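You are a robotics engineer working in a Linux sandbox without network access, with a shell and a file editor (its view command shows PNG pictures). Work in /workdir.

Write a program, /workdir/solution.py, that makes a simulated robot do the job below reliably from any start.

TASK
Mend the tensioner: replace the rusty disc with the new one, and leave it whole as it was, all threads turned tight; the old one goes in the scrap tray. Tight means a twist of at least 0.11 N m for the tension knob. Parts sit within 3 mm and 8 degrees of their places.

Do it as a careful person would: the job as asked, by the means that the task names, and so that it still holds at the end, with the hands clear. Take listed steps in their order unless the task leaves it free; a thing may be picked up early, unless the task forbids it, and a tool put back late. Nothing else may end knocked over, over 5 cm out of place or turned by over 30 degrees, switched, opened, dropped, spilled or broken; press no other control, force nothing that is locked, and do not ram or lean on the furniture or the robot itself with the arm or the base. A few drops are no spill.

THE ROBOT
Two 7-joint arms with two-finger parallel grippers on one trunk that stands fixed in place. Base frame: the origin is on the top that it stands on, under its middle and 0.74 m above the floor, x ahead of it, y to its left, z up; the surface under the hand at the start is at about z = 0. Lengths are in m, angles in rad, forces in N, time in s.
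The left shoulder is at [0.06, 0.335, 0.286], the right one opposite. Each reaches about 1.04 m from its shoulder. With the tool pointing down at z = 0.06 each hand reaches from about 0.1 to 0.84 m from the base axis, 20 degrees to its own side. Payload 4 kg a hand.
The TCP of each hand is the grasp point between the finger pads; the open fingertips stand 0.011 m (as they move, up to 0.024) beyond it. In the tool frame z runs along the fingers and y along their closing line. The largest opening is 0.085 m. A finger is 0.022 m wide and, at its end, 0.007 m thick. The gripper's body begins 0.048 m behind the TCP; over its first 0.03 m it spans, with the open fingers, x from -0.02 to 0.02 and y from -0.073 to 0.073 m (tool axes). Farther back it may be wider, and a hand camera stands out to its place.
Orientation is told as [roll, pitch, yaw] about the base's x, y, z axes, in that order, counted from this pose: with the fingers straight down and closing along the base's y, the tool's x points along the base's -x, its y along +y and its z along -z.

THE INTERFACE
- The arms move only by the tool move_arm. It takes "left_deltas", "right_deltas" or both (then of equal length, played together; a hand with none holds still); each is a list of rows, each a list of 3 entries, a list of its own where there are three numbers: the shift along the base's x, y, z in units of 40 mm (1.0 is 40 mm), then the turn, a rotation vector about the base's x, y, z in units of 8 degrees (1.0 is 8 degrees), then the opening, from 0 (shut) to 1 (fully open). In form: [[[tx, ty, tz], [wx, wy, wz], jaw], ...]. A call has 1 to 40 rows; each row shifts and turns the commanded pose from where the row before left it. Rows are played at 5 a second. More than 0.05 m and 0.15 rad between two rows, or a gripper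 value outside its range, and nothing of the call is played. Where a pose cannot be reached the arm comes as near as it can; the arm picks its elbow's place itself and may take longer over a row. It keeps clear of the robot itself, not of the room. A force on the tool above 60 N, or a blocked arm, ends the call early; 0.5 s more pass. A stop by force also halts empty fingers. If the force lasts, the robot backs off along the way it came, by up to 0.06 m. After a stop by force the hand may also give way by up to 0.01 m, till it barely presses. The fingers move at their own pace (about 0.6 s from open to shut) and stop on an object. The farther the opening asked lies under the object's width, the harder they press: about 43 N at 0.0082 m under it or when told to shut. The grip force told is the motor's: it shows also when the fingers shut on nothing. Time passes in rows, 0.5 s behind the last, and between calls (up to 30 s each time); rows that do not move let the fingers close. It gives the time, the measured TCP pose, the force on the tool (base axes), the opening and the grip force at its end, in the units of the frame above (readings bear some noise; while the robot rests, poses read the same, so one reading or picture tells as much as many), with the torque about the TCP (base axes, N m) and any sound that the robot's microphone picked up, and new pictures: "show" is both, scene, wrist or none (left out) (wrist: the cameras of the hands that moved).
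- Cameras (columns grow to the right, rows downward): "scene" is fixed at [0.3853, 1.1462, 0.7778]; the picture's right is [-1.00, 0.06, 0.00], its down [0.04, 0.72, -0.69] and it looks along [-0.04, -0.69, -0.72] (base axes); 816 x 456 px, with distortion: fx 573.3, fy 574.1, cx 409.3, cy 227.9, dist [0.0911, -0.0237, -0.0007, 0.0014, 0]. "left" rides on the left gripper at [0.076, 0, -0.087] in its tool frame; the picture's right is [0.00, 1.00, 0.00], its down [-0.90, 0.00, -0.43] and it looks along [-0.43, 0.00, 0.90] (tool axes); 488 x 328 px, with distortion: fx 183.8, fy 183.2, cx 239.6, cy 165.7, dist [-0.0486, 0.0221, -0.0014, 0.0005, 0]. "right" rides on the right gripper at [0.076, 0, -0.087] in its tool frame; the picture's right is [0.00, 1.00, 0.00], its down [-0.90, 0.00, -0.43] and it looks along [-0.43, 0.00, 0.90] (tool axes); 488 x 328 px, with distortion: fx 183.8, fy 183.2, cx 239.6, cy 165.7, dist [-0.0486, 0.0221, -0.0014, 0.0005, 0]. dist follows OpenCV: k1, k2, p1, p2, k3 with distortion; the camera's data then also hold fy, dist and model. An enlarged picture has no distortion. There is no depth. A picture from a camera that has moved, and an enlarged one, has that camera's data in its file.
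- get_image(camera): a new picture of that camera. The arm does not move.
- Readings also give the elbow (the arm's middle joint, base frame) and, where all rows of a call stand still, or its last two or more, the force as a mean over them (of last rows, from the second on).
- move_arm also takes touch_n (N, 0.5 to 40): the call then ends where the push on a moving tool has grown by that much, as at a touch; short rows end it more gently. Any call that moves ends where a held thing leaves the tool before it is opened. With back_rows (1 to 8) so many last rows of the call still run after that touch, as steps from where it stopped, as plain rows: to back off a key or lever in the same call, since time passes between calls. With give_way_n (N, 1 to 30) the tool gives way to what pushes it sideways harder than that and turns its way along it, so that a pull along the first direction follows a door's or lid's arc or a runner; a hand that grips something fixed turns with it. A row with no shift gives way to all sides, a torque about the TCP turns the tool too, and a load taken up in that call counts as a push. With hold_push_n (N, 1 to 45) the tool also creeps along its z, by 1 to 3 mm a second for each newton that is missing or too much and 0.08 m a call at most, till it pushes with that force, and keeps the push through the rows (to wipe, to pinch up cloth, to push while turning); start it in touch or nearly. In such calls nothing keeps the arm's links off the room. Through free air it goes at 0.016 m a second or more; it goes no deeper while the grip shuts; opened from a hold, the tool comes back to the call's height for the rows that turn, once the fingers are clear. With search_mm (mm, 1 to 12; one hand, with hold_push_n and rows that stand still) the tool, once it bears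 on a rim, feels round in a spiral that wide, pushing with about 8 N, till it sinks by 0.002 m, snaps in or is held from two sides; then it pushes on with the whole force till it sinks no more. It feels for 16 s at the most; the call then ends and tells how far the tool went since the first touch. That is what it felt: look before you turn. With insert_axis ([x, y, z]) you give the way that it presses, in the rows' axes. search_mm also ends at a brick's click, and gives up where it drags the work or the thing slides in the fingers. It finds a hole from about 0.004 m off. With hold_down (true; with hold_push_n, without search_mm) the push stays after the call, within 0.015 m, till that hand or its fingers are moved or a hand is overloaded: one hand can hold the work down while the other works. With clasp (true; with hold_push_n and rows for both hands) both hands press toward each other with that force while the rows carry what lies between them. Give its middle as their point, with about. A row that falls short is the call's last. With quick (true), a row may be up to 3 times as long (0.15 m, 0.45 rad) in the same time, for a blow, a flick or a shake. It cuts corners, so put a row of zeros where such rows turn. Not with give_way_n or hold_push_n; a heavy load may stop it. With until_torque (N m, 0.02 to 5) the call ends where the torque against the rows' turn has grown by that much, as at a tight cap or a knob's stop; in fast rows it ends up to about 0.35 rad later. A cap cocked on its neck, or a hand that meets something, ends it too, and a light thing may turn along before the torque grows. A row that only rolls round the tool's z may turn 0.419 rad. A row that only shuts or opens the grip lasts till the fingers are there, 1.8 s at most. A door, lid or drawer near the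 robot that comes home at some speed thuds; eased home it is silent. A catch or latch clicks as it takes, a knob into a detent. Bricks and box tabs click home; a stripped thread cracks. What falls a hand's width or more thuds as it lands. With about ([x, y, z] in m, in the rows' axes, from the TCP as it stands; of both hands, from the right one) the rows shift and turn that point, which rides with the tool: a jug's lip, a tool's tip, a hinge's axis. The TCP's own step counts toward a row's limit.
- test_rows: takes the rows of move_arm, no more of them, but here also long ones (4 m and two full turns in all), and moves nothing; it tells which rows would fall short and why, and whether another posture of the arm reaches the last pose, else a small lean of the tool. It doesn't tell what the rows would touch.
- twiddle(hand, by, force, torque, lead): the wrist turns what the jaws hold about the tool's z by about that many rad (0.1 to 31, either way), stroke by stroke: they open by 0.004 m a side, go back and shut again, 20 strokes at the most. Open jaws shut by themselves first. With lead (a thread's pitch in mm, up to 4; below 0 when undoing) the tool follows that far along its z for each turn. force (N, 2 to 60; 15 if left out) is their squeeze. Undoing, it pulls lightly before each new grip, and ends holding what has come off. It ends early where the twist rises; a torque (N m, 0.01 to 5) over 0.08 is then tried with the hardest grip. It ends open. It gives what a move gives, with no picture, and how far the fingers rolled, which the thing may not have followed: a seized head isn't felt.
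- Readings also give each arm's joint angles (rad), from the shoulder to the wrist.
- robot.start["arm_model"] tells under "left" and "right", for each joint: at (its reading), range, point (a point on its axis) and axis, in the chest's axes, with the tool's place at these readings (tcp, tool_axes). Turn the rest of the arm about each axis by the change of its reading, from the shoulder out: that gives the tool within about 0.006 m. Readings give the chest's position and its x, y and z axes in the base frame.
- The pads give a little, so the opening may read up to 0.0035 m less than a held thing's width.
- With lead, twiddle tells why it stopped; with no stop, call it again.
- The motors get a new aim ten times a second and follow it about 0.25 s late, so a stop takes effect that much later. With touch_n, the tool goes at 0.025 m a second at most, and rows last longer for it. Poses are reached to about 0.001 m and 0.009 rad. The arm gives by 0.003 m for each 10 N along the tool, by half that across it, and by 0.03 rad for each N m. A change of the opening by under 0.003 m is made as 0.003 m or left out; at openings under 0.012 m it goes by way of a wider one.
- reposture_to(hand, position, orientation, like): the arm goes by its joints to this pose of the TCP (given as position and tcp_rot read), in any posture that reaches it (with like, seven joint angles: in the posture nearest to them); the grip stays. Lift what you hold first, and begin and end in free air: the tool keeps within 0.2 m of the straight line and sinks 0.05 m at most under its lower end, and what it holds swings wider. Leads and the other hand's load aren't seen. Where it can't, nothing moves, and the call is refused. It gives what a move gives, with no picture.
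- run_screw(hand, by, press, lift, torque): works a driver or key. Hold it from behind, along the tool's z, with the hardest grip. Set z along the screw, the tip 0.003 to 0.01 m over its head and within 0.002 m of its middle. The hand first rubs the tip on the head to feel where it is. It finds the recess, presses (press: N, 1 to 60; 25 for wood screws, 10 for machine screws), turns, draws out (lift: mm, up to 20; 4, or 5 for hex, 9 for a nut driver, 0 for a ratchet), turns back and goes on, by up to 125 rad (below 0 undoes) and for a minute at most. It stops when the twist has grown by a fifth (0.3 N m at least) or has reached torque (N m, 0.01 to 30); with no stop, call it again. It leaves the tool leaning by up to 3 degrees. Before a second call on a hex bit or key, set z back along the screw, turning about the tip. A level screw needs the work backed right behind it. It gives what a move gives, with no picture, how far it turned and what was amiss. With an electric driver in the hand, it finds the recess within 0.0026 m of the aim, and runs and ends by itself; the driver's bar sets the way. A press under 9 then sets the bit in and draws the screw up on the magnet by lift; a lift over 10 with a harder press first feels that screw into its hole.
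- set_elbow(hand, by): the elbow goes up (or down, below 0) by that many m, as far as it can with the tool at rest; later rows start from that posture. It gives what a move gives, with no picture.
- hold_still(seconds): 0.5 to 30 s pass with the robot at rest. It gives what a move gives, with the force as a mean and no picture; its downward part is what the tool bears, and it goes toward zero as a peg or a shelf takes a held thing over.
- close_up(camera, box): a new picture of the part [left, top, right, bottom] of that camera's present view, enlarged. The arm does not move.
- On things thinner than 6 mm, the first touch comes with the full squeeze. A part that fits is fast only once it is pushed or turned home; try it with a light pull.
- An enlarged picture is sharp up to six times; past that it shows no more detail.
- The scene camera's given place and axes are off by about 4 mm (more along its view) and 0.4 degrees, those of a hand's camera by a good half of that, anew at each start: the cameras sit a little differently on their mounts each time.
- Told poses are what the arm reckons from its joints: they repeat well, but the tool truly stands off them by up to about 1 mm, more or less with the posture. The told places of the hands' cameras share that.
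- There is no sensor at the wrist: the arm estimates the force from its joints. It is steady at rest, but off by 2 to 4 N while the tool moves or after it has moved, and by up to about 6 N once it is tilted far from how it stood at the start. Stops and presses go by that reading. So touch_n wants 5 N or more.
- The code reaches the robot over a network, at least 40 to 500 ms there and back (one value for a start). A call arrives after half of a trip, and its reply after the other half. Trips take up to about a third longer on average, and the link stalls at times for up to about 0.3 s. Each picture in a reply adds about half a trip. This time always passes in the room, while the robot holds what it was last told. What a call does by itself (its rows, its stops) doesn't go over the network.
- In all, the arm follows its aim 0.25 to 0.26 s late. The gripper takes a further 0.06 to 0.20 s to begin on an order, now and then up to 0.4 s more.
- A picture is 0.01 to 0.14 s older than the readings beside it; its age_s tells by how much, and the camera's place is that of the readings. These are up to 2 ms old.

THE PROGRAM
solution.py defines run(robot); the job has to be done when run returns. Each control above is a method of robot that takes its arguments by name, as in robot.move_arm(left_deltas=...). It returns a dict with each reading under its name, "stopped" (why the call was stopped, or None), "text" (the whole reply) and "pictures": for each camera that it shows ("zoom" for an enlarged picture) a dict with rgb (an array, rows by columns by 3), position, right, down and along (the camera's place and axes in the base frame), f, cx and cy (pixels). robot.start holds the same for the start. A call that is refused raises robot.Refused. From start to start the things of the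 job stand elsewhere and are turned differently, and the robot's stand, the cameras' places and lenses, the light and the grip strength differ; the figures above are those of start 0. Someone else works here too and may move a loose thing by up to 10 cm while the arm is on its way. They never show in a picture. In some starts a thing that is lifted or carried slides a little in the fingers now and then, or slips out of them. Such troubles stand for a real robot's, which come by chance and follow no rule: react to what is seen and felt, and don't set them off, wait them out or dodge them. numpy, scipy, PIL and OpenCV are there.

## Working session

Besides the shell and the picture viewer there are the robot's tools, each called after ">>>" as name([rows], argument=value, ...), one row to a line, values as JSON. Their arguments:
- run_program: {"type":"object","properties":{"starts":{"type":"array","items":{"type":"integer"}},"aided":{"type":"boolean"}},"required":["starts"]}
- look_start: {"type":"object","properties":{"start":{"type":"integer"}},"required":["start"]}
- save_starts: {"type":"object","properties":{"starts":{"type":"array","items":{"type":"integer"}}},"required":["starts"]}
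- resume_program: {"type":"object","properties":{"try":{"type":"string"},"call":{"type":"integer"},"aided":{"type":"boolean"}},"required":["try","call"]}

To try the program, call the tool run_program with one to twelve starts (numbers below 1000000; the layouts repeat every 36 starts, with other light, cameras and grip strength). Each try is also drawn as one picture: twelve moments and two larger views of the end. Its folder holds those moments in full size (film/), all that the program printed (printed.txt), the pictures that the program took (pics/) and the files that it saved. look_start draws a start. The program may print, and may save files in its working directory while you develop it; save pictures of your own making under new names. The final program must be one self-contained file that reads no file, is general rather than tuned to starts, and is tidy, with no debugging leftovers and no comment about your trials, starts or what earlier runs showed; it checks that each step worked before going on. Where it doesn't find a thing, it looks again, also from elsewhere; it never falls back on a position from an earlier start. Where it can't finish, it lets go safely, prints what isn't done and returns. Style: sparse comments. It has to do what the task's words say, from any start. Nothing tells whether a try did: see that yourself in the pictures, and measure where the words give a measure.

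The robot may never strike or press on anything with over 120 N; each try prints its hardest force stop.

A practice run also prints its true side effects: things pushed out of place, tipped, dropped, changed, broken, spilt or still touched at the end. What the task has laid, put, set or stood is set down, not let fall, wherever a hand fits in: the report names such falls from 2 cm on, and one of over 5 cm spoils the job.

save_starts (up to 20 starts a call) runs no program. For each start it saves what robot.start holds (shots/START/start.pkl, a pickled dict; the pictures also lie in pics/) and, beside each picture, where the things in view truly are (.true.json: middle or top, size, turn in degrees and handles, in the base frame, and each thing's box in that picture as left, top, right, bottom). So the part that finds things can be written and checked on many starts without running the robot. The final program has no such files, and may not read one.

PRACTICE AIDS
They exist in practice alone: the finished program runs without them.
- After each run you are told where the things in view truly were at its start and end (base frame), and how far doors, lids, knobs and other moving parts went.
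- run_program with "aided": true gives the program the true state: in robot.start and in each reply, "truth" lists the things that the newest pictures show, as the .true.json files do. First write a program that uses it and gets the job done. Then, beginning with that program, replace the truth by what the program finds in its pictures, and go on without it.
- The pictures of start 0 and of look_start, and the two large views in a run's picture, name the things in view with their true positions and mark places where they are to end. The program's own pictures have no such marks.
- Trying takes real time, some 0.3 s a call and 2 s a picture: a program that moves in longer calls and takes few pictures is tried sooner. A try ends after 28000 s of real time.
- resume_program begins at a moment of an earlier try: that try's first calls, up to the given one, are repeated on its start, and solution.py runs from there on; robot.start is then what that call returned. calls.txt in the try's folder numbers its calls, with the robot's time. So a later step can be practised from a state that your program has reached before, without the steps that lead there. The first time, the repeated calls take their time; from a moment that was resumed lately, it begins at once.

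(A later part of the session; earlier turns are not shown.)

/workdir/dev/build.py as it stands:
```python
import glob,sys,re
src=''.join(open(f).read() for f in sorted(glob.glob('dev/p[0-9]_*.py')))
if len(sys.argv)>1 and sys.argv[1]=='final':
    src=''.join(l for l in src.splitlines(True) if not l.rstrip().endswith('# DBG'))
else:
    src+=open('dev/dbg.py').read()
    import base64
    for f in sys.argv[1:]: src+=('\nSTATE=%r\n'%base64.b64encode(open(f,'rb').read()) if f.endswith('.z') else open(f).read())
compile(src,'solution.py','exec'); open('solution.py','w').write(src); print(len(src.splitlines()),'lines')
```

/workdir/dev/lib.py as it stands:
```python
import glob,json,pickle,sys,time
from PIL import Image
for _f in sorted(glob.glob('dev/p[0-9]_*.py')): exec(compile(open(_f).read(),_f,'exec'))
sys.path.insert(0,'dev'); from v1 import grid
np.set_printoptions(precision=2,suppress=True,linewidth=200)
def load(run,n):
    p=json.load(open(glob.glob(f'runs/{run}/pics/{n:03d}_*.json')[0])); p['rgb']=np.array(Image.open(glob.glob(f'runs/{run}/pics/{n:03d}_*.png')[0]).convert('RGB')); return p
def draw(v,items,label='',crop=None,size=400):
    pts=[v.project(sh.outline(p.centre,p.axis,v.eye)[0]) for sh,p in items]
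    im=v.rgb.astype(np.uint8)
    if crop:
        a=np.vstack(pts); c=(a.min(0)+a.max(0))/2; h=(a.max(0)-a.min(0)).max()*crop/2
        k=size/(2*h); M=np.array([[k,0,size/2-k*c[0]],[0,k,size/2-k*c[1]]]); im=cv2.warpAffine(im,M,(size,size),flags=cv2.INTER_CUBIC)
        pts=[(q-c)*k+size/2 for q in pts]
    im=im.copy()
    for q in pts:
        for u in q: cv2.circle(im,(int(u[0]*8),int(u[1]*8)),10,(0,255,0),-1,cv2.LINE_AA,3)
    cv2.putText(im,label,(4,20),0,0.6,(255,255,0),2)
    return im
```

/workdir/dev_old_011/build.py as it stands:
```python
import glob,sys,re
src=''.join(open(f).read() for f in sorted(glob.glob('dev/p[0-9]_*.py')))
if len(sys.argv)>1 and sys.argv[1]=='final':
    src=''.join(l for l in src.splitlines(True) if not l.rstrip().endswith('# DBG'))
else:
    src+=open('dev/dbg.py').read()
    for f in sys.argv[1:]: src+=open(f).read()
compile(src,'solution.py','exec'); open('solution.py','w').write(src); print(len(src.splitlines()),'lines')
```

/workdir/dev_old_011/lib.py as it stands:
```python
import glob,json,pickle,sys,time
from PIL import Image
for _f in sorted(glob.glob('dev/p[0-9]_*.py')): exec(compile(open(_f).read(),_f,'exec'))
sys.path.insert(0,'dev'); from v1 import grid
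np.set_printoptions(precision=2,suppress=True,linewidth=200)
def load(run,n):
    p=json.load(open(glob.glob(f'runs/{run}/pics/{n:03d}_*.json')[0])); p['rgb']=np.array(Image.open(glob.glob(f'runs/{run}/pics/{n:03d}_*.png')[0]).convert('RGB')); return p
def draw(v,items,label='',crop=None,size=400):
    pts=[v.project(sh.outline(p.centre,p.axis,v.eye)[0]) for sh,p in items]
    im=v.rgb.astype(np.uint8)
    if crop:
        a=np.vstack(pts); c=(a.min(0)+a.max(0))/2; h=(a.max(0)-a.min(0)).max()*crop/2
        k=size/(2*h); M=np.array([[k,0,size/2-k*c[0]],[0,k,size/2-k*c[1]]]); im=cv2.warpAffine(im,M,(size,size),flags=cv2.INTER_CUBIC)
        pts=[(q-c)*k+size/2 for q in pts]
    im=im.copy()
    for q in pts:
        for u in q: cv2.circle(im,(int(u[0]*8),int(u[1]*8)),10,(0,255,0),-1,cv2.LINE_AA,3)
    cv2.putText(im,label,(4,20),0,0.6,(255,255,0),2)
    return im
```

>>> run_program(starts=[24,29,51,20,22,23,25,26,27,28,30,31])

```text
start 24: the simulator could not run this start; take another

start 29: the simulator could not run this start; take another

start 51: the program ran to its end; ended at 792 s after 282 calls; force stops 0; side effects: none; picture: runs/014_start51/film.png
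truly, at the start (base frame, m): tensioner plate middle [0.422, 0.496, 0.045], turned -155.0 degrees; disc middle [0.449, 0.622, 0.024], turned -130.0 degrees; pressure collar middle [0.462, 0.506, 0.051], turned -155.0 degrees; tension spring middle [0.462, 0.506, 0.062], turned -155.0 degrees; disc middle [0.39, 0.471, 0.044], turned -155.0 degrees; pressure collar middle [0.39, 0.471, 0.051], turned -155.0 degrees; tension spring middle [0.39, 0.471, 0.062], turned -155.0 degrees; tension knob middle [0.462, 0.506, 0.078], turned -155.0 degrees; tension knob middle [0.39, 0.471, 0.078], turned -155.0 degrees; rusty disc middle [0.462, 0.506, 0.044], turned -155.0 degrees; scrap top [0.261, 0.426, 0.013], turned 47.0 degrees; repair board middle [0.369, 0.48, 0.016], turned -130.0 degrees; tensioner leaflet middle [0.466, 0.193, 0.133], turned -132.0 degrees; scrap tray middle [0.261, 0.426, 0.02], turned 47.0 degrees
truly, at the end (base frame, m): tensioner plate middle [0.423, 0.496, 0.045], turned -155.0 degrees; disc middle [0.464, 0.505, 0.044], turned -144.0 degrees; pressure collar middle [0.462, 0.505, 0.051], turned -147.0 degrees; tension spring middle [0.463, 0.505, 0.062], turned -152.0 degrees; disc middle [0.391, 0.471, 0.044], turned -155.0 degrees; pressure collar middle [0.391, 0.471, 0.051], turned -155.0 degrees; tension spring middle [0.391, 0.471, 0.062], turned -155.0 degrees; tension knob middle [0.463, 0.505, 0.078], turned 180.0 degrees; tension knob middle [0.391, 0.471, 0.078], turned -155.0 degrees; rusty disc middle [0.259, 0.423, 0.016], turned -154.0 degrees; scrap top [0.261, 0.425, 0.013], turned 47.0 degrees; repair board middle [0.369, 0.48, 0.016], turned -130.0 degrees; scrap tray middle [0.261, 0.425, 0.02], turned 47.0 degrees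; tensioner leaflet middle [0.466, 0.193, 0.133], turned -132.0 degrees
tightening the knob: it slipped out of the fingers
Done: the new disc is in, the knob is tight and the rusty disc is in the tray.

start 20: the program ran to its end; ended at 809 s after 298 calls; force stops 0; side effects: none; picture: runs/014_start20/film.png
truly, at the start (base frame, m): tensioner plate middle [0.445, 0.485, 0.045], turned -119.0 degrees; disc middle [0.492, 0.595, 0.024], turned -145.0 degrees; pressure collar middle [0.472, 0.516, 0.051], turned -119.0 degrees; tension spring middle [0.472, 0.516, 0.062], turned -119.0 degrees; disc middle [0.433, 0.447, 0.044], turned -119.0 degrees; pressure collar middle [0.433, 0.447, 0.051], turned -119.0 degrees; tension spring middle [0.433, 0.447, 0.062], turned -119.0 degrees; tension knob middle [0.472, 0.516, 0.078], turned -119.0 degrees; tension knob middle [0.433, 0.447, 0.078], turned -119.0 degrees; rusty disc middle [0.472, 0.516, 0.044], turned -119.0 degrees; scrap top [0.303, 0.372, 0.013], turned -11.0 degrees; tensioner leaflet middle [0.492, 0.177, 0.133], turned -133.0 degrees; repair board middle [0.379, 0.478, 0.016], turned -145.0 degrees; scrap tray middle [0.303, 0.372, 0.02], turned -11.0 degrees
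truly, at the end (base frame, m): tensioner plate middle [0.447, 0.485, 0.045], turned -121.0 degrees; disc middle [0.475, 0.516, 0.044], turned -146.0 degrees; pressure collar middle [0.474, 0.515, 0.051], turned -122.0 degrees; tension spring middle [0.475, 0.515, 0.062], turned -125.0 degrees; disc middle [0.433, 0.446, 0.044], turned -121.0 degrees; pressure collar middle [0.433, 0.446, 0.051], turned -121.0 degrees; tension spring middle [0.433, 0.446, 0.062], turned -121.0 degrees; tension knob middle [0.474, 0.515, 0.078], turned -163.0 degrees; tension knob middle [0.433, 0.446, 0.078], turned -121.0 degrees; rusty disc middle [0.306, 0.374, 0.016], turned -134.0 degrees; scrap top [0.303, 0.372, 0.013], turned -11.0 degrees; repair board middle [0.379, 0.478, 0.016], turned -145.0 degrees; tensioner leaflet middle [0.492, 0.177, 0.133], turned -133.0 degrees; scrap tray middle [0.303, 0.372, 0.02], turned -11.0 degrees
taking off the spring: it slipped out of the fingers
scrapping the rusty disc: it slipped out of the fingers
scrapping the rusty disc: it slipped out of the fingers
Done: the new disc is in, the knob is tight and the rusty disc is in the tray.

start 22: the program ran to its end; ended at 735 s after 263 calls; force stops 0; side effects: none; picture: runs/014_start22/film.png
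truly, at the start (base frame, m): tensioner plate middle [0.321, 0.615, 0.045], turned -164.0 degrees; disc middle [0.367, 0.711, 0.024], turned -135.0 degrees; pressure collar middle [0.362, 0.618, 0.051], turned -164.0 degrees; disc middle [0.285, 0.596, 0.044], turned -164.0 degrees; pressure collar middle [0.285, 0.596, 0.051], turned -164.0 degrees; tension knob middle [0.362, 0.618, 0.078], turned -164.0 degrees; tension knob middle [0.285, 0.596, 0.078], turned -164.0 degrees; rusty disc middle [0.362, 0.618, 0.044], turned -164.0 degrees; scrap top [0.22, 0.483, 0.013], turned 165.0 degrees; tensioner leaflet middle [0.413, 0.302, 0.133], turned -132.0 degrees; scrap tray middle [0.22, 0.483, 0.02], turned 165.0 degrees; repair board middle [0.277, 0.576, 0.016], turned -135.0 degrees
truly, at the end (base frame, m): tensioner plate middle [0.321, 0.615, 0.045], turned -164.0 degrees; disc middle [0.362, 0.618, 0.044], turned -134.0 degrees; pressure collar middle [0.363, 0.618, 0.051], turned -164.0 degrees; disc middle [0.285, 0.596, 0.044], turned -164.0 degrees; pressure collar middle [0.285, 0.596, 0.051], turned -164.0 degrees; tension knob middle [0.362, 0.618, 0.078], turned 179.0 degrees; tension knob middle [0.285, 0.596, 0.078], turned -164.0 degrees; rusty disc middle [0.217, 0.482, 0.016], turned 166.0 degrees; scrap top [0.22, 0.483, 0.013], turned 165.0 degrees; repair board middle [0.277, 0.576, 0.016], turned -135.0 degrees; scrap tray middle [0.22, 0.483, 0.02], turned 165.0 degrees; tensioner leaflet middle [0.413, 0.302, 0.133], turned -132.0 degrees
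Done: the new disc is in, the knob is tight and the rusty disc is in the tray.

start 23: the program ran to its end; ended at 758 s after 261 calls; force stops 0; side effects: none; picture: runs/014_start23/film.png
truly, at the start (base frame, m): tensioner plate middle [0.389, 0.554, 0.045], turned -148.0 degrees; disc middle [0.434, 0.65, 0.024], turned -134.0 degrees; pressure collar middle [0.427, 0.568, 0.051], turned -148.0 degrees; disc middle [0.359, 0.526, 0.044], turned -148.0 degrees; pressure collar middle [0.359, 0.526, 0.051], turned -148.0 degrees; tension knob middle [0.427, 0.568, 0.078], turned -148.0 degrees; tension knob middle [0.359, 0.526, 0.078], turned -148.0 degrees; rusty disc middle [0.427, 0.568, 0.044], turned -148.0 degrees; scrap top [0.266, 0.401, 0.013], turned -145.0 degrees; tensioner leaflet middle [0.458, 0.224, 0.133], turned -140.0 degrees; repair board middle [0.344, 0.515, 0.016], turned -134.0 degrees; scrap tray middle [0.266, 0.401, 0.02], turned -145.0 degrees
truly, at the end (base frame, m): tensioner plate middle [0.39, 0.553, 0.045], turned -150.0 degrees; disc middle [0.429, 0.566, 0.044], turned -117.0 degrees; pressure collar middle [0.429, 0.567, 0.051], turned -151.0 degrees; disc middle [0.36, 0.525, 0.044], turned -150.0 degrees; pressure collar middle [0.36, 0.525, 0.051], turned -150.0 degrees; tension knob middle [0.429, 0.566, 0.078], turned -179.0 degrees; tension knob middle [0.36, 0.525, 0.078], turned -149.0 degrees; rusty disc middle [0.268, 0.403, 0.016], turned -149.0 degrees; scrap top [0.266, 0.401, 0.013], turned -145.0 degrees; repair board middle [0.344, 0.514, 0.016], turned -134.0 degrees; scrap tray middle [0.266, 0.401, 0.02], turned -145.0 degrees; tensioner leaflet middle [0.458, 0.224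, 0.133], turned -140.0 degrees
Done: the new disc is in, the knob is tight and the rusty disc is in the tray.

start 25: the program ran to its end; ended at 743 s after 260 calls; force stops 0; side effects: none; picture: runs/014_start25/film.png
truly, at the start (base frame, m): tensioner plate middle [0.402, 0.558, 0.045], turned -125.0 degrees; disc middle [0.515, 0.695, 0.024], turned -134.0 degrees; pressure collar middle [0.431, 0.586, 0.051], turned -125.0 degrees; disc middle [0.385, 0.521, 0.044], turned -125.0 degrees; pressure collar middle [0.385, 0.521, 0.051], turned -125.0 degrees; tension spring middle [0.385, 0.521, 0.062], turned -125.0 degrees; tension knob middle [0.431, 0.586, 0.078], turned -125.0 degrees; tension knob middle [0.385, 0.521, 0.078], turned -125.0 degrees; rusty disc middle [0.431, 0.586, 0.044], turned -125.0 degrees; scrap top [0.282, 0.455, 0.013], turned -134.0 degrees; repair board middle [0.425, 0.559, 0.016], turned -134.0 degrees; tensioner leaflet middle [0.46, 0.234, 0.133], turned -131.0 degrees; scrap tray middle [0.282, 0.455, 0.02], turned -134.0 degrees
truly, at the end (base frame, m): tensioner plate middle [0.404, 0.558, 0.045], turned -127.0 degrees; disc middle [0.434, 0.584, 0.044], turned -134.0 degrees; pressure collar middle [0.435, 0.584, 0.051], turned -125.0 degrees; disc middle [0.386, 0.521, 0.044], turned -127.0 degrees; pressure collar middle [0.386, 0.521, 0.051], turned -127.0 degrees; tension spring middle [0.386, 0.521, 0.062], turned -127.0 degrees; tension knob middle [0.434, 0.585, 0.078], turned -149.0 degrees; tension knob middle [0.386, 0.521, 0.078], turned -127.0 degrees; rusty disc middle [0.278, 0.456, 0.016], turned -124.0 degrees; scrap top [0.282, 0.455, 0.013], turned -134.0 degrees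; repair board middle [0.425, 0.56, 0.016], turned -134.0 degrees; scrap tray middle [0.282, 0.455, 0.02], turned -134.0 degrees; tensioner leaflet middle [0.46, 0.234, 0.133], turned -131.0 degrees
Done: the new disc is in, the knob is tight and the rusty disc is in the tray.

start 26: the program ran to its end; ended at 773 s after 262 calls; force stops 0; side effects: none; picture: runs/014_start26/film.png
truly, at the start (base frame, m): tensioner plate middle [0.333, 0.59, 0.045], turned -118.0 degrees; disc middle [0.467, 0.719, 0.024], turned -140.0 degrees; pressure collar middle [0.359, 0.621, 0.051], turned -118.0 degrees; disc middle [0.321, 0.551, 0.044], turned -118.0 degrees; pressure collar middle [0.321, 0.551, 0.051], turned -118.0 degrees; tension spring middle [0.321, 0.551, 0.062], turned -118.0 degrees; tension knob middle [0.359, 0.621, 0.078], turned -118.0 degrees; tension knob middle [0.321, 0.551, 0.078], turned -118.0 degrees; rusty disc middle [0.359, 0.621, 0.044], turned -118.0 degrees; scrap top [0.21, 0.504, 0.013], turned -140.0 degrees; tensioner leaflet middle [0.432, 0.249, 0.133], turned -130.0 degrees; repair board middle [0.363, 0.593, 0.016], turned -140.0 degrees; scrap tray middle [0.21, 0.504, 0.02], turned -140.0 degrees
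truly, at the end (base frame, m): tensioner plate middle [0.334, 0.59, 0.045], turned -119.0 degrees; disc middle [0.361, 0.621, 0.044], turned -141.0 degrees; pressure collar middle [0.361, 0.621, 0.051], turned -122.0 degrees; disc middle [0.322, 0.551, 0.044], turned -119.0 degrees; pressure collar middle [0.322, 0.551, 0.051], turned -119.0 degrees; tension spring middle [0.322, 0.551, 0.062], turned -119.0 degrees; tension knob middle [0.36, 0.621, 0.078], turned -148.0 degrees; tension knob middle [0.322, 0.551, 0.078], turned -119.0 degrees; rusty disc middle [0.211, 0.503, 0.016], turned -120.0 degrees; scrap top [0.21, 0.504, 0.013], turned -140.0 degrees; repair board middle [0.363, 0.593, 0.016], turned -140.0 degrees; scrap tray middle [0.21, 0.504, 0.02], turned -140.0 degrees; tensioner leaflet middle [0.432, 0.249, 0.133], turned -130.0 degrees
Done: the new disc is in, the knob is tight and the rusty disc is in the tray.

start 27: the program ran to its end; ended at 765 s after 262 calls; force stops 0; side effects: none; picture: runs/014_start27/film.png
truly, at the start (base frame, m): tensioner plate middle [0.44, 0.58, 0.045], turned -125.0 degrees; disc middle [0.521, 0.665, 0.024], turned -137.0 degrees; pressure collar middle [0.469, 0.608, 0.051], turned -125.0 degrees; disc middle [0.423, 0.543, 0.044], turned -125.0 degrees; pressure collar middle [0.423, 0.543, 0.051], turned -125.0 degrees; tension knob middle [0.469, 0.608, 0.078], turned -125.0 degrees; tension knob middle [0.423, 0.543, 0.078], turned -125.0 degrees; rusty disc middle [0.469, 0.608, 0.044], turned -125.0 degrees; scrap top [0.368, 0.411, 0.013], turned 13.0 degrees; repair board middle [0.423, 0.534, 0.016], turned -137.0 degrees; tensioner leaflet middle [0.52, 0.237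, 0.133], turned -135.0 degrees; scrap tray middle [0.368, 0.411, 0.02], turned 13.0 degrees
truly, at the end (base frame, m): tensioner plate middle [0.441, 0.58, 0.045], turned -126.0 degrees; disc middle [0.471, 0.607, 0.044], turned -108.0 degrees; pressure collar middle [0.471, 0.607, 0.051], turned -120.0 degrees; disc middle [0.424, 0.543, 0.044], turned -126.0 degrees; pressure collar middle [0.424, 0.543, 0.051], turned -126.0 degrees; tension knob middle [0.471, 0.607, 0.078], turned -148.0 degrees; tension knob middle [0.424, 0.543, 0.078], turned -126.0 degrees; rusty disc middle [0.368, 0.413, 0.016], turned -124.0 degrees; scrap top [0.368, 0.411, 0.013], turned 13.0 degrees; repair board middle [0.423, 0.534, 0.016], turned -137.0 degrees; scrap tray middle [0.368, 0.411, 0.02], turned 13.0 degrees; tensioner leaflet middle [0.52, 0.237, 0.133], turned -135.0 degrees
Done: the new disc is in, the knob is tight and the rusty disc is in the tray.

start 28: the program ran to its end; ended at 800 s after 263 calls; force stops 0; side effects: none; picture: runs/014_start28/film.png
truly, at the start (base frame, m): tensioner plate middle [0.395, 0.536, 0.045], turned -96.0 degrees; disc middle [0.456, 0.635, 0.024], turned -133.0 degrees; pressure collar middle [0.407, 0.575, 0.051], turned -96.0 degrees; tension spring middle [0.407, 0.575, 0.062], turned -96.0 degrees; disc middle [0.398, 0.496, 0.044], turned -96.0 degrees; pressure collar middle [0.398, 0.496, 0.051], turned -96.0 degrees; tension spring middle [0.398, 0.496, 0.062], turned -96.0 degrees; tension knob middle [0.407, 0.575, 0.078], turned -96.0 degrees; tension knob middle [0.398, 0.496, 0.078], turned -96.0 degrees; rusty disc middle [0.407, 0.575, 0.044], turned -96.0 degrees; scrap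 top [0.255, 0.434, 0.013], turned -162.0 degrees; repair board middle [0.368, 0.498, 0.016], turned -133.0 degrees; tensioner leaflet middle [0.509, 0.212, 0.133], turned -148.0 degrees; scrap tray middle [0.255, 0.434, 0.02], turned -162.0 degrees
truly, at the end (base frame, m): tensioner plate middle [0.396, 0.536, 0.045], turned -97.0 degrees; disc middle [0.409, 0.574, 0.044], turned -104.0 degrees; pressure collar middle [0.409, 0.574, 0.051], turned -97.0 degrees; tension spring middle [0.408, 0.574, 0.062], turned -98.0 degrees; disc middle [0.399, 0.495, 0.044], turned -97.0 degrees; pressure collar middle [0.399, 0.495, 0.051], turned -97.0 degrees; tension spring middle [0.399, 0.495, 0.062], turned -97.0 degrees; tension knob middle [0.408, 0.575, 0.078], turned -134.0 degrees; tension knob middle [0.399, 0.495, 0.078], turned -97.0 degrees; rusty disc middle [0.256, 0.435, 0.016], turned -92.0 degrees; scrap top [0.255, 0.434, 0.013], turned -162.0 degrees; repair board middle [0.368, 0.498, 0.016], turned -133.0 degrees; scrap tray middle [0.255, 0.434, 0.02], turned -162.0 degrees; tensioner leaflet middle [0.509, 0.212, 0.133], turned -148.0 degrees
Done: the new disc is in, the knob is tight and the rusty disc is in the tray.

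start 30: the program ran to its end; ended at 786 s after 260 calls; force stops 0; side effects: none; picture: runs/014_start30/film.png
truly, at the start (base frame, m): tensioner plate middle [0.353, 0.55, 0.045], turned -123.0 degrees; disc middle [0.429, 0.652, 0.024], turned -137.0 degrees; pressure collar middle [0.382, 0.58, 0.051], turned -123.0 degrees; tension spring middle [0.382, 0.58, 0.062], turned -123.0 degrees; disc middle [0.339, 0.512, 0.044], turned -123.0 degrees; pressure collar middle [0.339, 0.512, 0.051], turned -123.0 degrees; tension spring middle [0.339, 0.512, 0.062], turned -123.0 degrees; tension knob middle [0.382, 0.58, 0.078], turned -123.0 degrees; tension knob middle [0.339, 0.512, 0.078], turned -123.0 degrees; rusty disc middle [0.382, 0.58, 0.044], turned -123.0 degrees; scrap top [0.207, 0.485, 0.013], turned -46.0 degrees; tensioner leaflet middle [0.426, 0.243, 0.133], turned -140.0 degrees; repair board middle [0.332, 0.521, 0.016], turned -137.0 degrees; scrap tray middle [0.207, 0.485, 0.02], turned -46.0 degrees
truly, at the end (base frame, m): tensioner plate middle [0.355, 0.55, 0.045], turned -123.0 degrees; disc middle [0.384, 0.579, 0.044], turned -126.0 degrees; pressure collar middle [0.384, 0.579, 0.051], turned -121.0 degrees; disc middle [0.339, 0.512, 0.044], turned -123.0 degrees; pressure collar middle [0.339, 0.512, 0.051], turned -123.0 degrees; tension spring middle [0.339, 0.512, 0.062], turned -123.0 degrees; tension knob middle [0.383, 0.579, 0.078], turned -148.0 degrees; tension knob middle [0.339, 0.512, 0.078], turned -123.0 degrees; rusty disc middle [0.203, 0.486, 0.016], turned -63.0 degrees; scrap top [0.207, 0.485, 0.013], turned -46.0 degrees; repair board middle [0.332, 0.521, 0.016], turned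 -137.0 degrees; scrap tray middle [0.207, 0.485, 0.02], turned -46.0 degrees; tensioner leaflet middle [0.426, 0.243, 0.133], turned -140.0 degrees
Done: the new disc is in, the knob is tight and the rusty disc is in the tray.

start 31: the program ran to its end; ended at 795 s after 275 calls; force stops 0; side effects: none; picture: runs/014_start31/film.png
truly, at the start (base frame, m): tensioner plate middle [0.482, 0.567, 0.045], turned -149.0 degrees; disc middle [0.521, 0.683, 0.024], turned -128.0 degrees; pressure collar middle [0.52, 0.581, 0.051], turned -149.0 degrees; tension spring middle [0.52, 0.581, 0.062], turned -149.0 degrees; disc middle [0.452, 0.54, 0.044], turned -149.0 degrees; pressure collar middle [0.452, 0.54, 0.051], turned -149.0 degrees; tension spring middle [0.452, 0.54, 0.062], turned -149.0 degrees; tension knob middle [0.52, 0.581, 0.078], turned -149.0 degrees; tension knob middle [0.452, 0.54, 0.078], turned -149.0 degrees; rusty disc middle [0.52, 0.581, 0.044], turned -149.0 degrees; scrap top [0.388, 0.43, 0.013], turned -162.0 degrees; repair board middle [0.445, 0.539, 0.016], turned -128.0 degrees; scrap tray middle [0.388, 0.43, 0.02], turned -162.0 degrees; tensioner leaflet middle [0.547, 0.259, 0.133], turned -134.0 degrees
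truly, at the end (base frame, m): tensioner plate middle [0.482, 0.568, 0.045], turned -148.0 degrees; disc middle [0.52, 0.582, 0.044], turned -128.0 degrees; pressure collar middle [0.52, 0.582, 0.051], turned -147.0 degrees; tension spring middle [0.521, 0.582, 0.062], turned -147.0 degrees; disc middle [0.452, 0.54, 0.044], turned -148.0 degrees; pressure collar middle [0.452, 0.54, 0.051], turned -148.0 degrees; tension spring middle [0.452, 0.54, 0.062], turned -148.0 degrees; tension knob middle [0.52, 0.582, 0.078], turned -170.0 degrees; tension knob middle [0.452, 0.54, 0.078], turned -148.0 degrees; rusty disc middle [0.389, 0.432, 0.016], turned -147.0 degrees; scrap top [0.388, 0.43, 0.013], turned -162.0 degrees; repair board middle [0.446, 0.539, 0.016], turned -128.0 degrees; scrap tray middle [0.388, 0.43, 0.02], turned -162.0 degrees; tensioner leaflet middle [0.547, 0.259, 0.133], turned -134.0 degrees
Done: the new disc is in, the knob is tight and the rusty disc is in the tray.
```

```bash
cd /workdir && grep -v "   mv" runs/014_start20/dbg.txt | cut -c1-230 | sed -n 1,140p
```

```text
   3.0 c3 STEP finding the parts
   5.4 c6 survey dict_values([0.9302928447723389, 0.0]) [0.47 0.51 0.  ] [box [306.9 372.8] 169] ([[493.9 591.9  24. ] ax[0. 0. 1.] s0.47])
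  29.9 c24 mount [ 0.48 -1.15 -0.52  1.87  0.75 -2.8 ] miss 0.181 [472.55 515.3   78.  ]
  29.9 c24 STEP taking off the knob
  32.8 c27 #9 post post [[473.  515.3  75. ] ax[0. 0. 1.] s0.05]  [[472.8 515.4  44. ] ax[0. 0. 1.] s0.39]
  32.8 c27 #9 seated red knob [[472.9 515.1  77. ] ax[0. 0. 1.] s0.44]  1
 104.3 c30 twiddle {'by': -31, 'lead': -1.0, 'force': 40} [473.  515.8  95. ] 0.0396 -11.4 None (fingers rolled: -11.362 strokes: 6)
 176.2 c31 twiddle {'by': -31, 'lead': -1.0, 'force': 40} [473.  515.5  97. ] 0.0387 -12.6 None (fingers rolled: -12.566 strokes: 5)
 246.0 c32 twiddle {'by': -31, 'lead': -1.0, 'force': 40} [473.2 515.6  98.8] 0.0387 -12.6 None (fingers rolled: -12.566 strokes: 5)
 265.4 c33 twiddle {'by': -31, 'lead': -1.0, 'force': 40} [473.5 514.4 104.6] 0.0256 -3.14 it has come off its thread and is still held (fingers rolled: -3.142 strokes: 2)
 272.0 c37 park [560.09 550.92   9.  ] 1 0
 285.3 c43 STEP taking off the spring
 289.5 c47 #11 post post [[473.5 514.8  75. ] ax[0. 0. 1.] s0.41]  [[473.2 515.3  44. ] ax[0. 0. 1.] s0.45]
 289.5 c47 #11 seated spring [[472.9 515.6  62.7] ax[0. 0. 1.] s0.49]  0.786
 294.2 c51 #12 near spring [[473.1 515.3  62.7] ax[0. 0. 1.] s0.46] 
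 299.7 c56 #13 near spring [[472.5 515.   62.7] ax[0. 0. 1.] s0.34] 
 306.1 c60 park [389.02 557.66   9.  ] 1 0
 311.5 c63 TROUBLE taking off the spring it slipped out of the fingers
 316.5 c67 #15 post post [[473.7 514.9  75. ] ax[0. 0. 1.] s0.42]  [[473.4 515.4  44. ] ax[0. 0. 1.] s0.46]
 316.5 c67 #15 seated spring [[471.4 512.6  62.7] ax[0. 0. 1.] s0.21]  0.399
 322.5 c73 resting [[389.5 558.1  16.7] ax[0. 0. 1.] s0.49] leaning [[389.7 557.9  16.4] ax[-0.03  0.03  1.  ] s0.50]
 322.5 c73 #16 inspect spring [[389.5 558.1  16.7] ax[0. 0. 1.] s0.49]  True
 322.5 c73 #17 inspect spring [[389.5 558.1  16.7] ax[0. 0. 1.] s0.49] 
 322.5 c73 STEP taking off the collar
 327.2 c76 #18 post post [[473.6 514.7  75. ] ax[0. 0. 1.] s0.41]  [[473.2 515.3  44. ] ax[0. 0. 1.] s0.45]
 327.2 c76 #18 seated collar [[473.3 515.1  51. ] ax[0. 0. 1.] s0.42]  0.571
 332.6 c80 #19 near collar [[473.3 515.3  51. ] ax[0. 0. 1.] s0.48] 
 337.5 c85 #20 near collar [[473.6 515.6  51. ] ax[0. 0. 1.] s0.39] 
 344.7 c89 park [363.59 510.4    9.  ] 0.999 0
 357.5 c95 STEP scrapping the rusty disc
 362.5 c99 #22 post post [[473.4 515.   75. ] ax[0. 0. 1.] s0.46]  [[473.1 515.4  44. ] ax[0. 0. 1.] s0.47]
 362.5 c99 #22 seated rusty disc [[473.2 515.3  44. ] ax[0. 0. 1.] s0.38]  0.593
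 368.9 c103 #23 near rusty disc [[473.3 515.3  44. ] ax[0. 0. 1.] s0.39] 
 373.8 c108 #24 near rusty disc [[473.2 515.3  44. ] ax[0. 0. 1.] s0.35] 
 377.5 c110 TROUBLE scrapping the rusty disc it slipped out of the fingers
 380.5 c114 #25 post post [[473.4 514.7  75. ] ax[0. 0. 1.] s0.43]  [[472.9 515.7  44. ] ax[0. 0. 1.] s0.46]
 380.5 c114 #25 seated rusty disc [[473.1 515.6  44. ] ax[0. 0. 1.] s0.36]  0.682
 386.2 c118 #26 near rusty disc [[473.  515.8  44. ] ax[0. 0. 1.] s0.38] 
 391.1 c123 #27 near rusty disc [[473.1 515.3  44. ] ax[0. 0. 1.] s0.35] 
 394.2 c125 TROUBLE scrapping the rusty disc it slipped out of the fingers
 398.1 c129 #28 post post [[473.6 514.8  75. ] ax[0. 0. 1.] s0.43]  [[472.8 515.   44. ] ax[0. 0. 1.] s0.47]
 398.1 c129 #28 seated rusty disc [[472.9 515.   44. ] ax[0. 0. 1.] s0.37]  0.669
 403.8 c133 #29 near rusty disc [[472.7 514.9  44. ] ax[0. 0. 1.] s0.40] 
 408.9 c138 #30 near rusty disc [[472.7 514.8  44. ] ax[0. 0. 1.] s0.36] 
 417.5 c142 tray [box [304.9 373.8] 169]
 433.8 c152 tray [box [304.9 372.8] 168]
 433.8 c152 in tray ([[305.3 374.2  16. ] ax[0. 0. 1.] s0.48])
 433.8 c152 STEP putting on the new disc
 437.8 c155 #33 post post [[473.4 514.9  75. ] ax[0. 0. 1.] s0.40]  [[473.4 515.2  38.3] ax[0. 0. 1.] s0.55]
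 437.8 c155 #33 seated new disc [[475.1 515.7  44. ] ax[0. 0. 1.] s0.13]  1
 443.0 c161 resting [[492.9 594.   24. ] ax[0. 0. 1.] s0.55] leaning [[492.8 594.1  24.5] ax[0.01 0.   1.  ] s0.56]
 443.0 c161 #34 inspect new disc [[492.9 594.   24. ] ax[0. 0. 1.] s0.55]  True
 443.0 c161 #35 inspect new disc [[492.9 594.   24. ] ax[0. 0. 1.] s0.55] 
 449.9 c165 #36 near new disc [[492.8 593.8  24. ] ax[0. 0. 1.] s0.53] 
 455.5 c170 #37 near new disc [[492.3 593.3  24. ] ax[0. 0. 1.] s0.49] 
 461.9 c175 #38 post post [[473.6 515.   75. ] ax[0. 0. 1.] s0.39]  [[473.5 515.3  38.3] ax[0. 0. 1.] s0.54]
 474.5 c181 thread 0 [ 0.17  0.36 -0.2 ] 39
 479.8 c186 #39 post post [[473.6 514.8  75. ] ax[0. 0. 1.] s0.26]  [[474.  515.6  44. ] ax[0. 0. 1.] s0.56]
 479.8 c186 #39 seated new disc [[474.1 515.6  44. ] ax[0. 0. 1.] s0.40]  1
 479.8 c186 STEP putting on the collar
 482.1 c189 #40 post post [[473.6 514.8  75. ] ax[0. 0. 1.] s0.24]  [[474.  515.6  44. ] ax[0. 0. 1.] s0.56]
 482.1 c189 #40 seated collar [[474.1 516.9  51. ] ax[0. 0. 1.] s0.15]  0
 487.6 c195 resting [[364.3 511.4  13. ] ax[0. 0. 1.] s0.61] leaning [[364.3 511.3  13.2] ax[0.01 0.05 1.  ] s0.61]
 487.6 c195 #41 inspect collar [[364.3 511.4  13. ] ax[0. 0. 1.] s0.61]  True
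 487.6 c195 #42 inspect collar [[364.3 511.4  13. ] ax[0. 0. 1.] s0.61] 
 495.0 c199 #43 near collar [[364.3 511.2  13. ] ax[0. 0. 1.] s0.64] 
 500.1 c204 #44 near collar [[364.2 511.4  13. ] ax[0. 0. 1.] s0.55] 
 506.7 c209 #45 post post [[473.6 515.   75. ] ax[0. 0. 1.] s0.24]  [[474.2 515.8  44. ] ax[0. 0. 1.] s0.56]
 516.8 c214 thread 0 [ 0.08 -0.03 -0.5 ] 33
 522.7 c219 #46 post post [[473.6 515.1  75. ] ax[0. 0. 1.] s0.41]  [[474.1 515.9  44. ] ax[0. 0. 1.] s0.54]
 522.7 c219 #46 seated collar [[473.3 515.2  51. ] ax[0. 0. 1.] s0.39]  0.571
 522.7 c219 STEP putting on the spring
 525.0 c222 #47 post post [[473.6 515.1  75. ] ax[0. 0. 1.] s0.41]  [[474.1 515.9  44. ] ax[0. 0. 1.] s0.55]
 525.0 c222 #47 seated spring [[471.4 512.8  62.7] ax[0. 0. 1.] s0.22]  0.456
 530.2 c228 resting [[389.3 558.4  16.7] ax[0. 0. 1.] s0.49] leaning [[389.7 557.9  15.9] ax[-0.04  0.03  1.  ] s0.50]
 530.2 c228 #48 inspect spring [[389.3 558.4  16.7] ax[0. 0. 1.] s0.49]  True
 530.2 c228 #49 inspect spring [[389.3 558.4  16.7] ax[0. 0. 1.] s0.49] 
 537.7 c232 #50 near spring [[389.2 558.2  16.7] ax[0. 0. 1.] s0.48] 
 543.2 c237 #51 near spring [[389.1 558.1  16.7] ax[0. 0. 1.] s0.41] 
 549.9 c242 #52 post post [[473.7 515.   75. ] ax[0. 0. 1.] s0.40]  [[474.2 515.7  44. ] ax[0. 0. 1.] s0.54]
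 559.1 c247 thread 0 [ 0.46 -0.04 -0.3 ] 25
 564.7 c252 #53 post post [[473.7 514.9  75. ] ax[0. 0. 1.] s0.38]  [[474.2 515.7  44. ] ax[0. 0. 1.] s0.55]
 564.7 c252 #53 seated spring [[474.3 515.1  62.7] ax[0. 0. 1.] s0.49]  0.768
 564.7 c252 STEP tightening the knob
 567.0 c255 #54 post post [[473.7 514.9  75. ] ax[0. 0. 1.] s0.36]  [[474.1 515.7  44. ] ax[0. 0. 1.] s0.55]
 567.0 c255 #54 seated red knob [[471.5 512.7  75. ] ax[0. 0. 1.] s0.00]  0
 572.4 c261 resting [[560.8 550.7  17. ] ax[0. 0. 1.] s0.44] leaning [[560.7 550.9  17.7] ax[-0.01  0.03  1.  ] s0.46]
 572.4 c261 #55 inspect red knob [[560.8 550.7  17. ] ax[0. 0. 1.] s0.44]  True
 572.4 c261 #56 inspect red knob [[560.8 550.7  17. ] ax[0. 0. 1.] s0.44] 
 579.1 c265 #57 near red knob [[560.6 550.5  17. ] ax[0. 0. 1.] s0.47] 
 585.3 c270 #58 near red knob [[561.  550.7  17. ] ax[0. 0. 1.] s0.36] 
 591.9 c275 #59 post post [[473.5 515.   75. ] ax[0. 0. 1.] s0.39]  [[474.  515.7  44. ] ax[0. 0. 1.] s0.53]
 600.8 c281 thread 0 [ 0.36 -0.12  5.8 ] 10
 605.7 c286 #60 post post [[475.2 515.2  75. ] ax[0. 0. 1.] s0.05]  [[474.2 515.6  44. ] ax[0. 0. 1.] s0.42]
 605.7 c286 #60 seated red knob [[473.6 515.1  84.3] ax[0. 0. 1.] s0.46]  1
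 675.9 c289 twiddle {'by': 31, 'lead': 1.0, 'force': 25, 'torque': 0.28} [474.  514.4  99.5] 0.0387 18 None (fingers rolled: 17.977 strokes: 6)
 735.1 c290 twiddle {'by': 31, 'lead': 1.0, 'force': 25, 'torque': 0.28} [474.5 514.5  98.9] 0.0387 12.6 None (fingers rolled: 12.566 strokes: 5)
 787.8 c292 twiddle {'by': 31, 'lead': 1.0, 'force': 25, 'torque': 0.28} [474.  514.8  95. ] 0.0393 7.4 the twist at the wrist rose to the torque asked for (fingers rolled: 7.4 strokes: 5)
 799.7 c293 twiddle {'by': 31, 'lead': 1.0, 'force': 25, 'torque': 0.28} [474.  514.5  94.9] 0.04 0.017 the twist at the wrist rose to the torque asked for (fingers rolled: 0.017 strokes: 2)
 806.5 c297 #61 post post [[474.2 513.8  75. ] ax[0. 0. 1.] s0.05]  [[475.2 514.9  44. ] ax[0. 0. 1.] s0.41]
 806.5 c297 #61 seated red knob [[474.6 514.4  78.3] ax[0. 0. 1.] s0.45]  1
 808.6 c298 END
```

View /workdir/runs/014_start20/film.png

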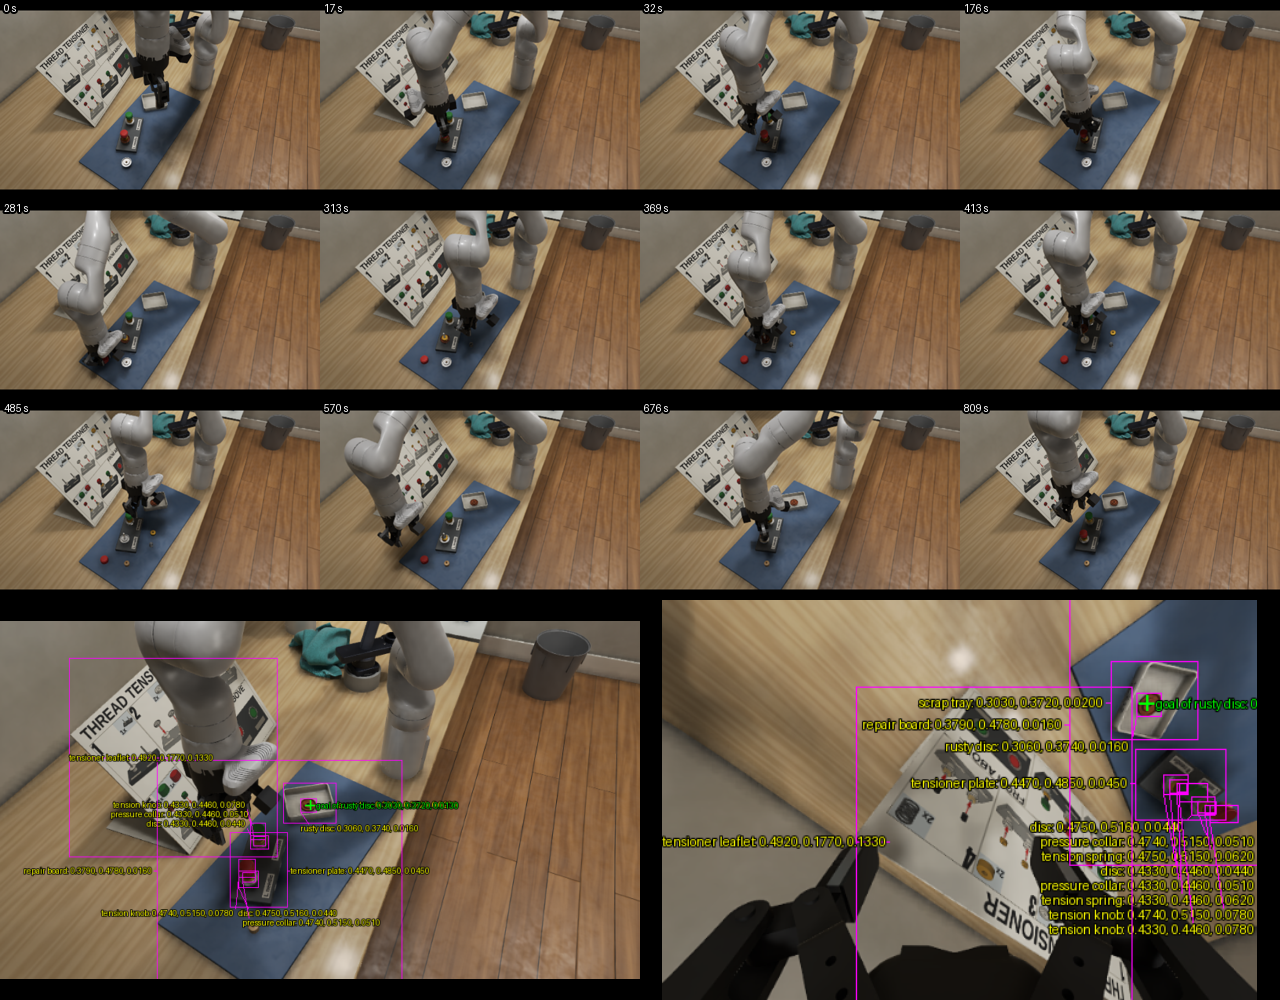

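```bash
cd /workdir && ls runs/003_start0/pics | head -60; ls pics | head -50; cat dev/t5.py | head -60
```

```text
000_left.json
000_left.png
000_right.json
000_right.png
000_scene.json
000_scene.png
001_left.json
001_left.png
002_zoom.json
002_zoom.png
003_left.json
003_left.png
004_zoom.json
004_zoom.png
006_left.json
006_left.png
006_scene.json
006_scene.png
007_zoom.json
007_zoom.png
011_left.json
011_left.png
012_zoom.json
012_zoom.png
013_left.json
013_left.png
013_scene.json
013_scene.png
014_zoom.json
014_zoom.png
a.png
m0.png
m1.png
m2.png
w0.png
w1.png
exec(open('dev/lib.py').read())
import os
o=[]
for i in sorted(int(d) for d in os.listdir('shots')):
    s=pickle.load(open(f'shots/{i}/start.pkl','rb'))
    B=[t for t in json.load(open(f'shots/{i}/pics/000_left.true.json'))['things'] if t['name']=='repair board'][0]
    b=Box(at(B['centre'],BOARD_TOP),np.radians(B['yaw']),BOARD_SIZE); v=View(s['pictures']['left'])
    c=v.sample(b.grid(0.004,-0.01)).reshape(-1,3); c=c[~np.isnan(c[:,0])]; rg,gb=ratios(c); k=(rg+gb<-0.1)&(c.sum(1)>90)
    G=b.grid(0.004,0.04); w=v.sample(G)[b.outside(G)>0.015]; w=w[~np.isnan(w[:,0])]; wr,wb=ratios(w); kw=(wr+wb>0.3)&(w.sum(1)>200)
    o.append([i,np.median(rg[k]),np.median(gb[k]),np.median(wr[kw]),np.median(wb[kw]),len(c)/6325])
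o=np.array(o); print(o[np.argsort(o[:,1]+o[:,2])][[0,1,2,3,15,16,-4,-3,-2,-1]]); print(o.mean(0),o.std(0)); print(np.corrcoef(o[:,1:5].T)); print(o[o[:,0]==34])
```

```bash
cd /workdir && python3 -c "
from PIL import Image
import glob
fs=sorted(glob.glob('runs/003_start0/pics/*_zoom.png'))
print(fs,[Image.open(f).size for f in fs])
im=Image.new('RGB',(1224,456*2*3//4))
W=Image.new('RGB',(1200,800))
for i,f in enumerate(fs[:5]):
    a=Image.open(f); a.thumbnail((400,400)); W.paste(a,((i%3)*400,(i//3)*400))
W.save('pics/a.png')
"
```

```text
['runs/003_start0/pics/002_zoom.png', 'runs/003_start0/pics/004_zoom.png', 'runs/003_start0/pics/007_zoom.png', 'runs/003_start0/pics/012_zoom.png', 'runs/003_start0/pics/014_zoom.png'] [(488, 327), (488, 327), (488, 327), (488, 327), (488, 327)]
```

View /workdir/pics/a.png

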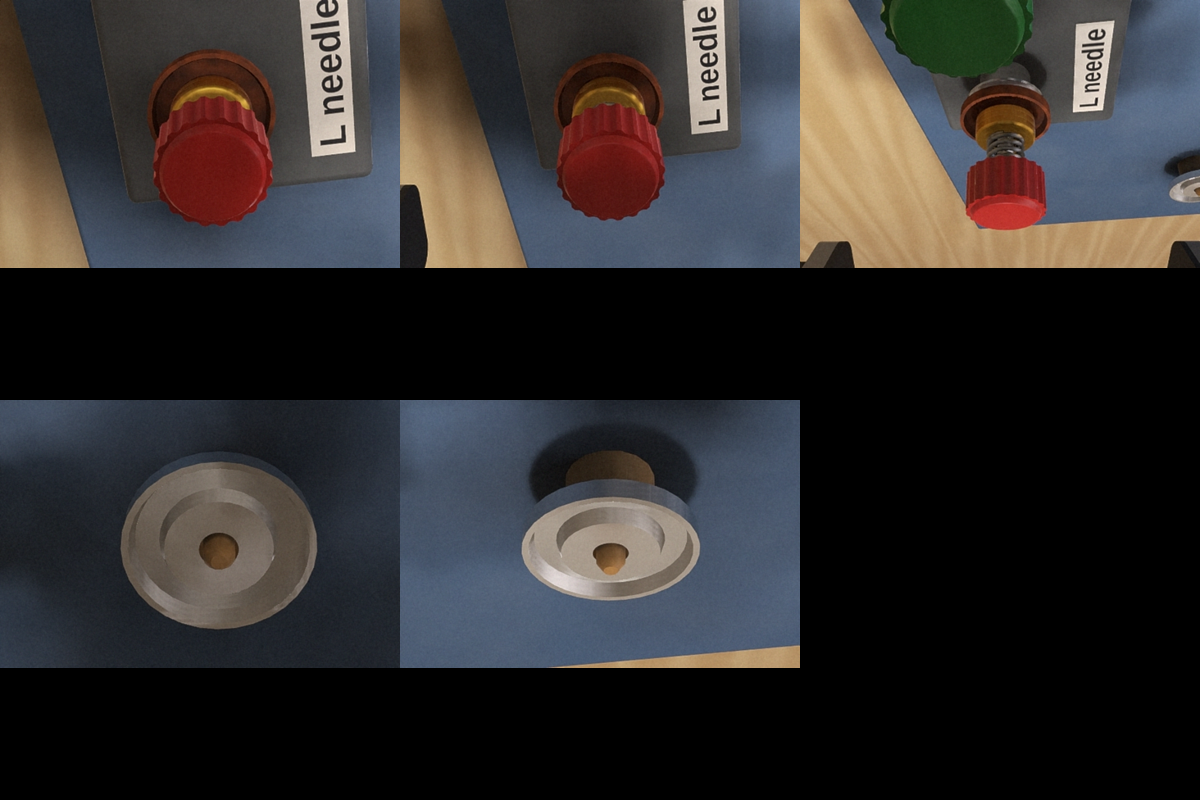

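```bash
cd /workdir && cp solution.py /tmp/sol_014.py && cp -r dev dev_old_014 && head -5 runs/014_start20/calls.txt && cat > dev/h_leaf.py <<'EOF'

def run(robot):
    robot.close_up(camera="scene", box=[70, 50, 370, 300])
    robot.close_up(camera="scene", box=[80, 70, 240, 200])
    robot.close_up(camera="scene", box=[180, 60, 360, 200])
    robot.close_up(camera="scene", box=[120, 160, 300, 300])
EOF
python3 dev/build.py dev/h_leaf.py
```

```text
1 1.9 s move_arm
2 3.0 s hold_still
3 3.1 s get_image
4 4.2 s move_arm
5 5.4 s hold_still
1379 lines
```

>>> resume_program(try="014_start20", call=1)

```text
start 20: the program ran to its end; ended at 3 s after 4 calls; force stops 0; side effects: none; picture: runs/015_start20/film.png
truly, at the start (base frame, m): tensioner plate middle [0.445, 0.485, 0.045], turned -119.0 degrees; disc middle [0.492, 0.595, 0.024], turned -145.0 degrees; pressure collar middle [0.472, 0.516, 0.051], turned -119.0 degrees; tension spring middle [0.472, 0.516, 0.062], turned -119.0 degrees; disc middle [0.433, 0.447, 0.044], turned -119.0 degrees; pressure collar middle [0.433, 0.447, 0.051], turned -119.0 degrees; tension spring middle [0.433, 0.447, 0.062], turned -119.0 degrees; tension knob middle [0.472, 0.516, 0.078], turned -119.0 degrees; tension knob middle [0.433, 0.447, 0.078], turned -119.0 degrees; rusty disc middle [0.472, 0.516, 0.044], turned -119.0 degrees; scrap top [0.303, 0.372, 0.013], turned -11.0 degrees; tensioner leaflet middle [0.492, 0.177, 0.133], turned -133.0 degrees; repair board middle [0.379, 0.478, 0.016], turned -145.0 degrees; scrap tray middle [0.303, 0.372, 0.02], turned -11.0 degrees
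truly, at the end (base frame, m): tensioner plate middle [0.445, 0.485, 0.045], turned -119.0 degrees; disc middle [0.492, 0.595, 0.024], turned -145.0 degrees; pressure collar middle [0.472, 0.516, 0.051], turned -119.0 degrees; tension spring middle [0.472, 0.516, 0.062], turned -119.0 degrees; disc middle [0.433, 0.447, 0.044], turned -119.0 degrees; pressure collar middle [0.433, 0.447, 0.051], turned -119.0 degrees; tension spring middle [0.433, 0.447, 0.062], turned -119.0 degrees; tension knob middle [0.472, 0.516, 0.078], turned -119.0 degrees; tension knob middle [0.433, 0.447, 0.078], turned -119.0 degrees; rusty disc middle [0.472, 0.516, 0.044], turned -119.0 degrees; scrap top [0.303, 0.372, 0.013], turned -11.0 degrees; tensioner leaflet middle [0.492, 0.177, 0.133], turned -133.0 degrees; repair board middle [0.379, 0.478, 0.016], turned -145.0 degrees; scrap tray middle [0.303, 0.372, 0.02], turned -11.0 degrees
```

```bash
cd /workdir && python3 -c "
from PIL import Image
import glob
fs=sorted(glob.glob('runs/015_start20/pics/*_zoom.png'))
print(fs,[Image.open(f).size for f in fs])
W=Image.new('RGB',(1300,1000))
for i,f in enumerate(fs[:4]):
    a=Image.open(f); a.thumbnail((650,500)); W.paste(a,((i%2)*650,(i//2)*500))
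W.save('pics/a.png')
"
```

```text
['runs/015_start20/pics/002_zoom.png', 'runs/015_start20/pics/003_zoom.png', 'runs/015_start20/pics/004_zoom.png', 'runs/015_start20/pics/005_zoom.png'] [(816, 453), (816, 453), (816, 453), (816, 453)]
```

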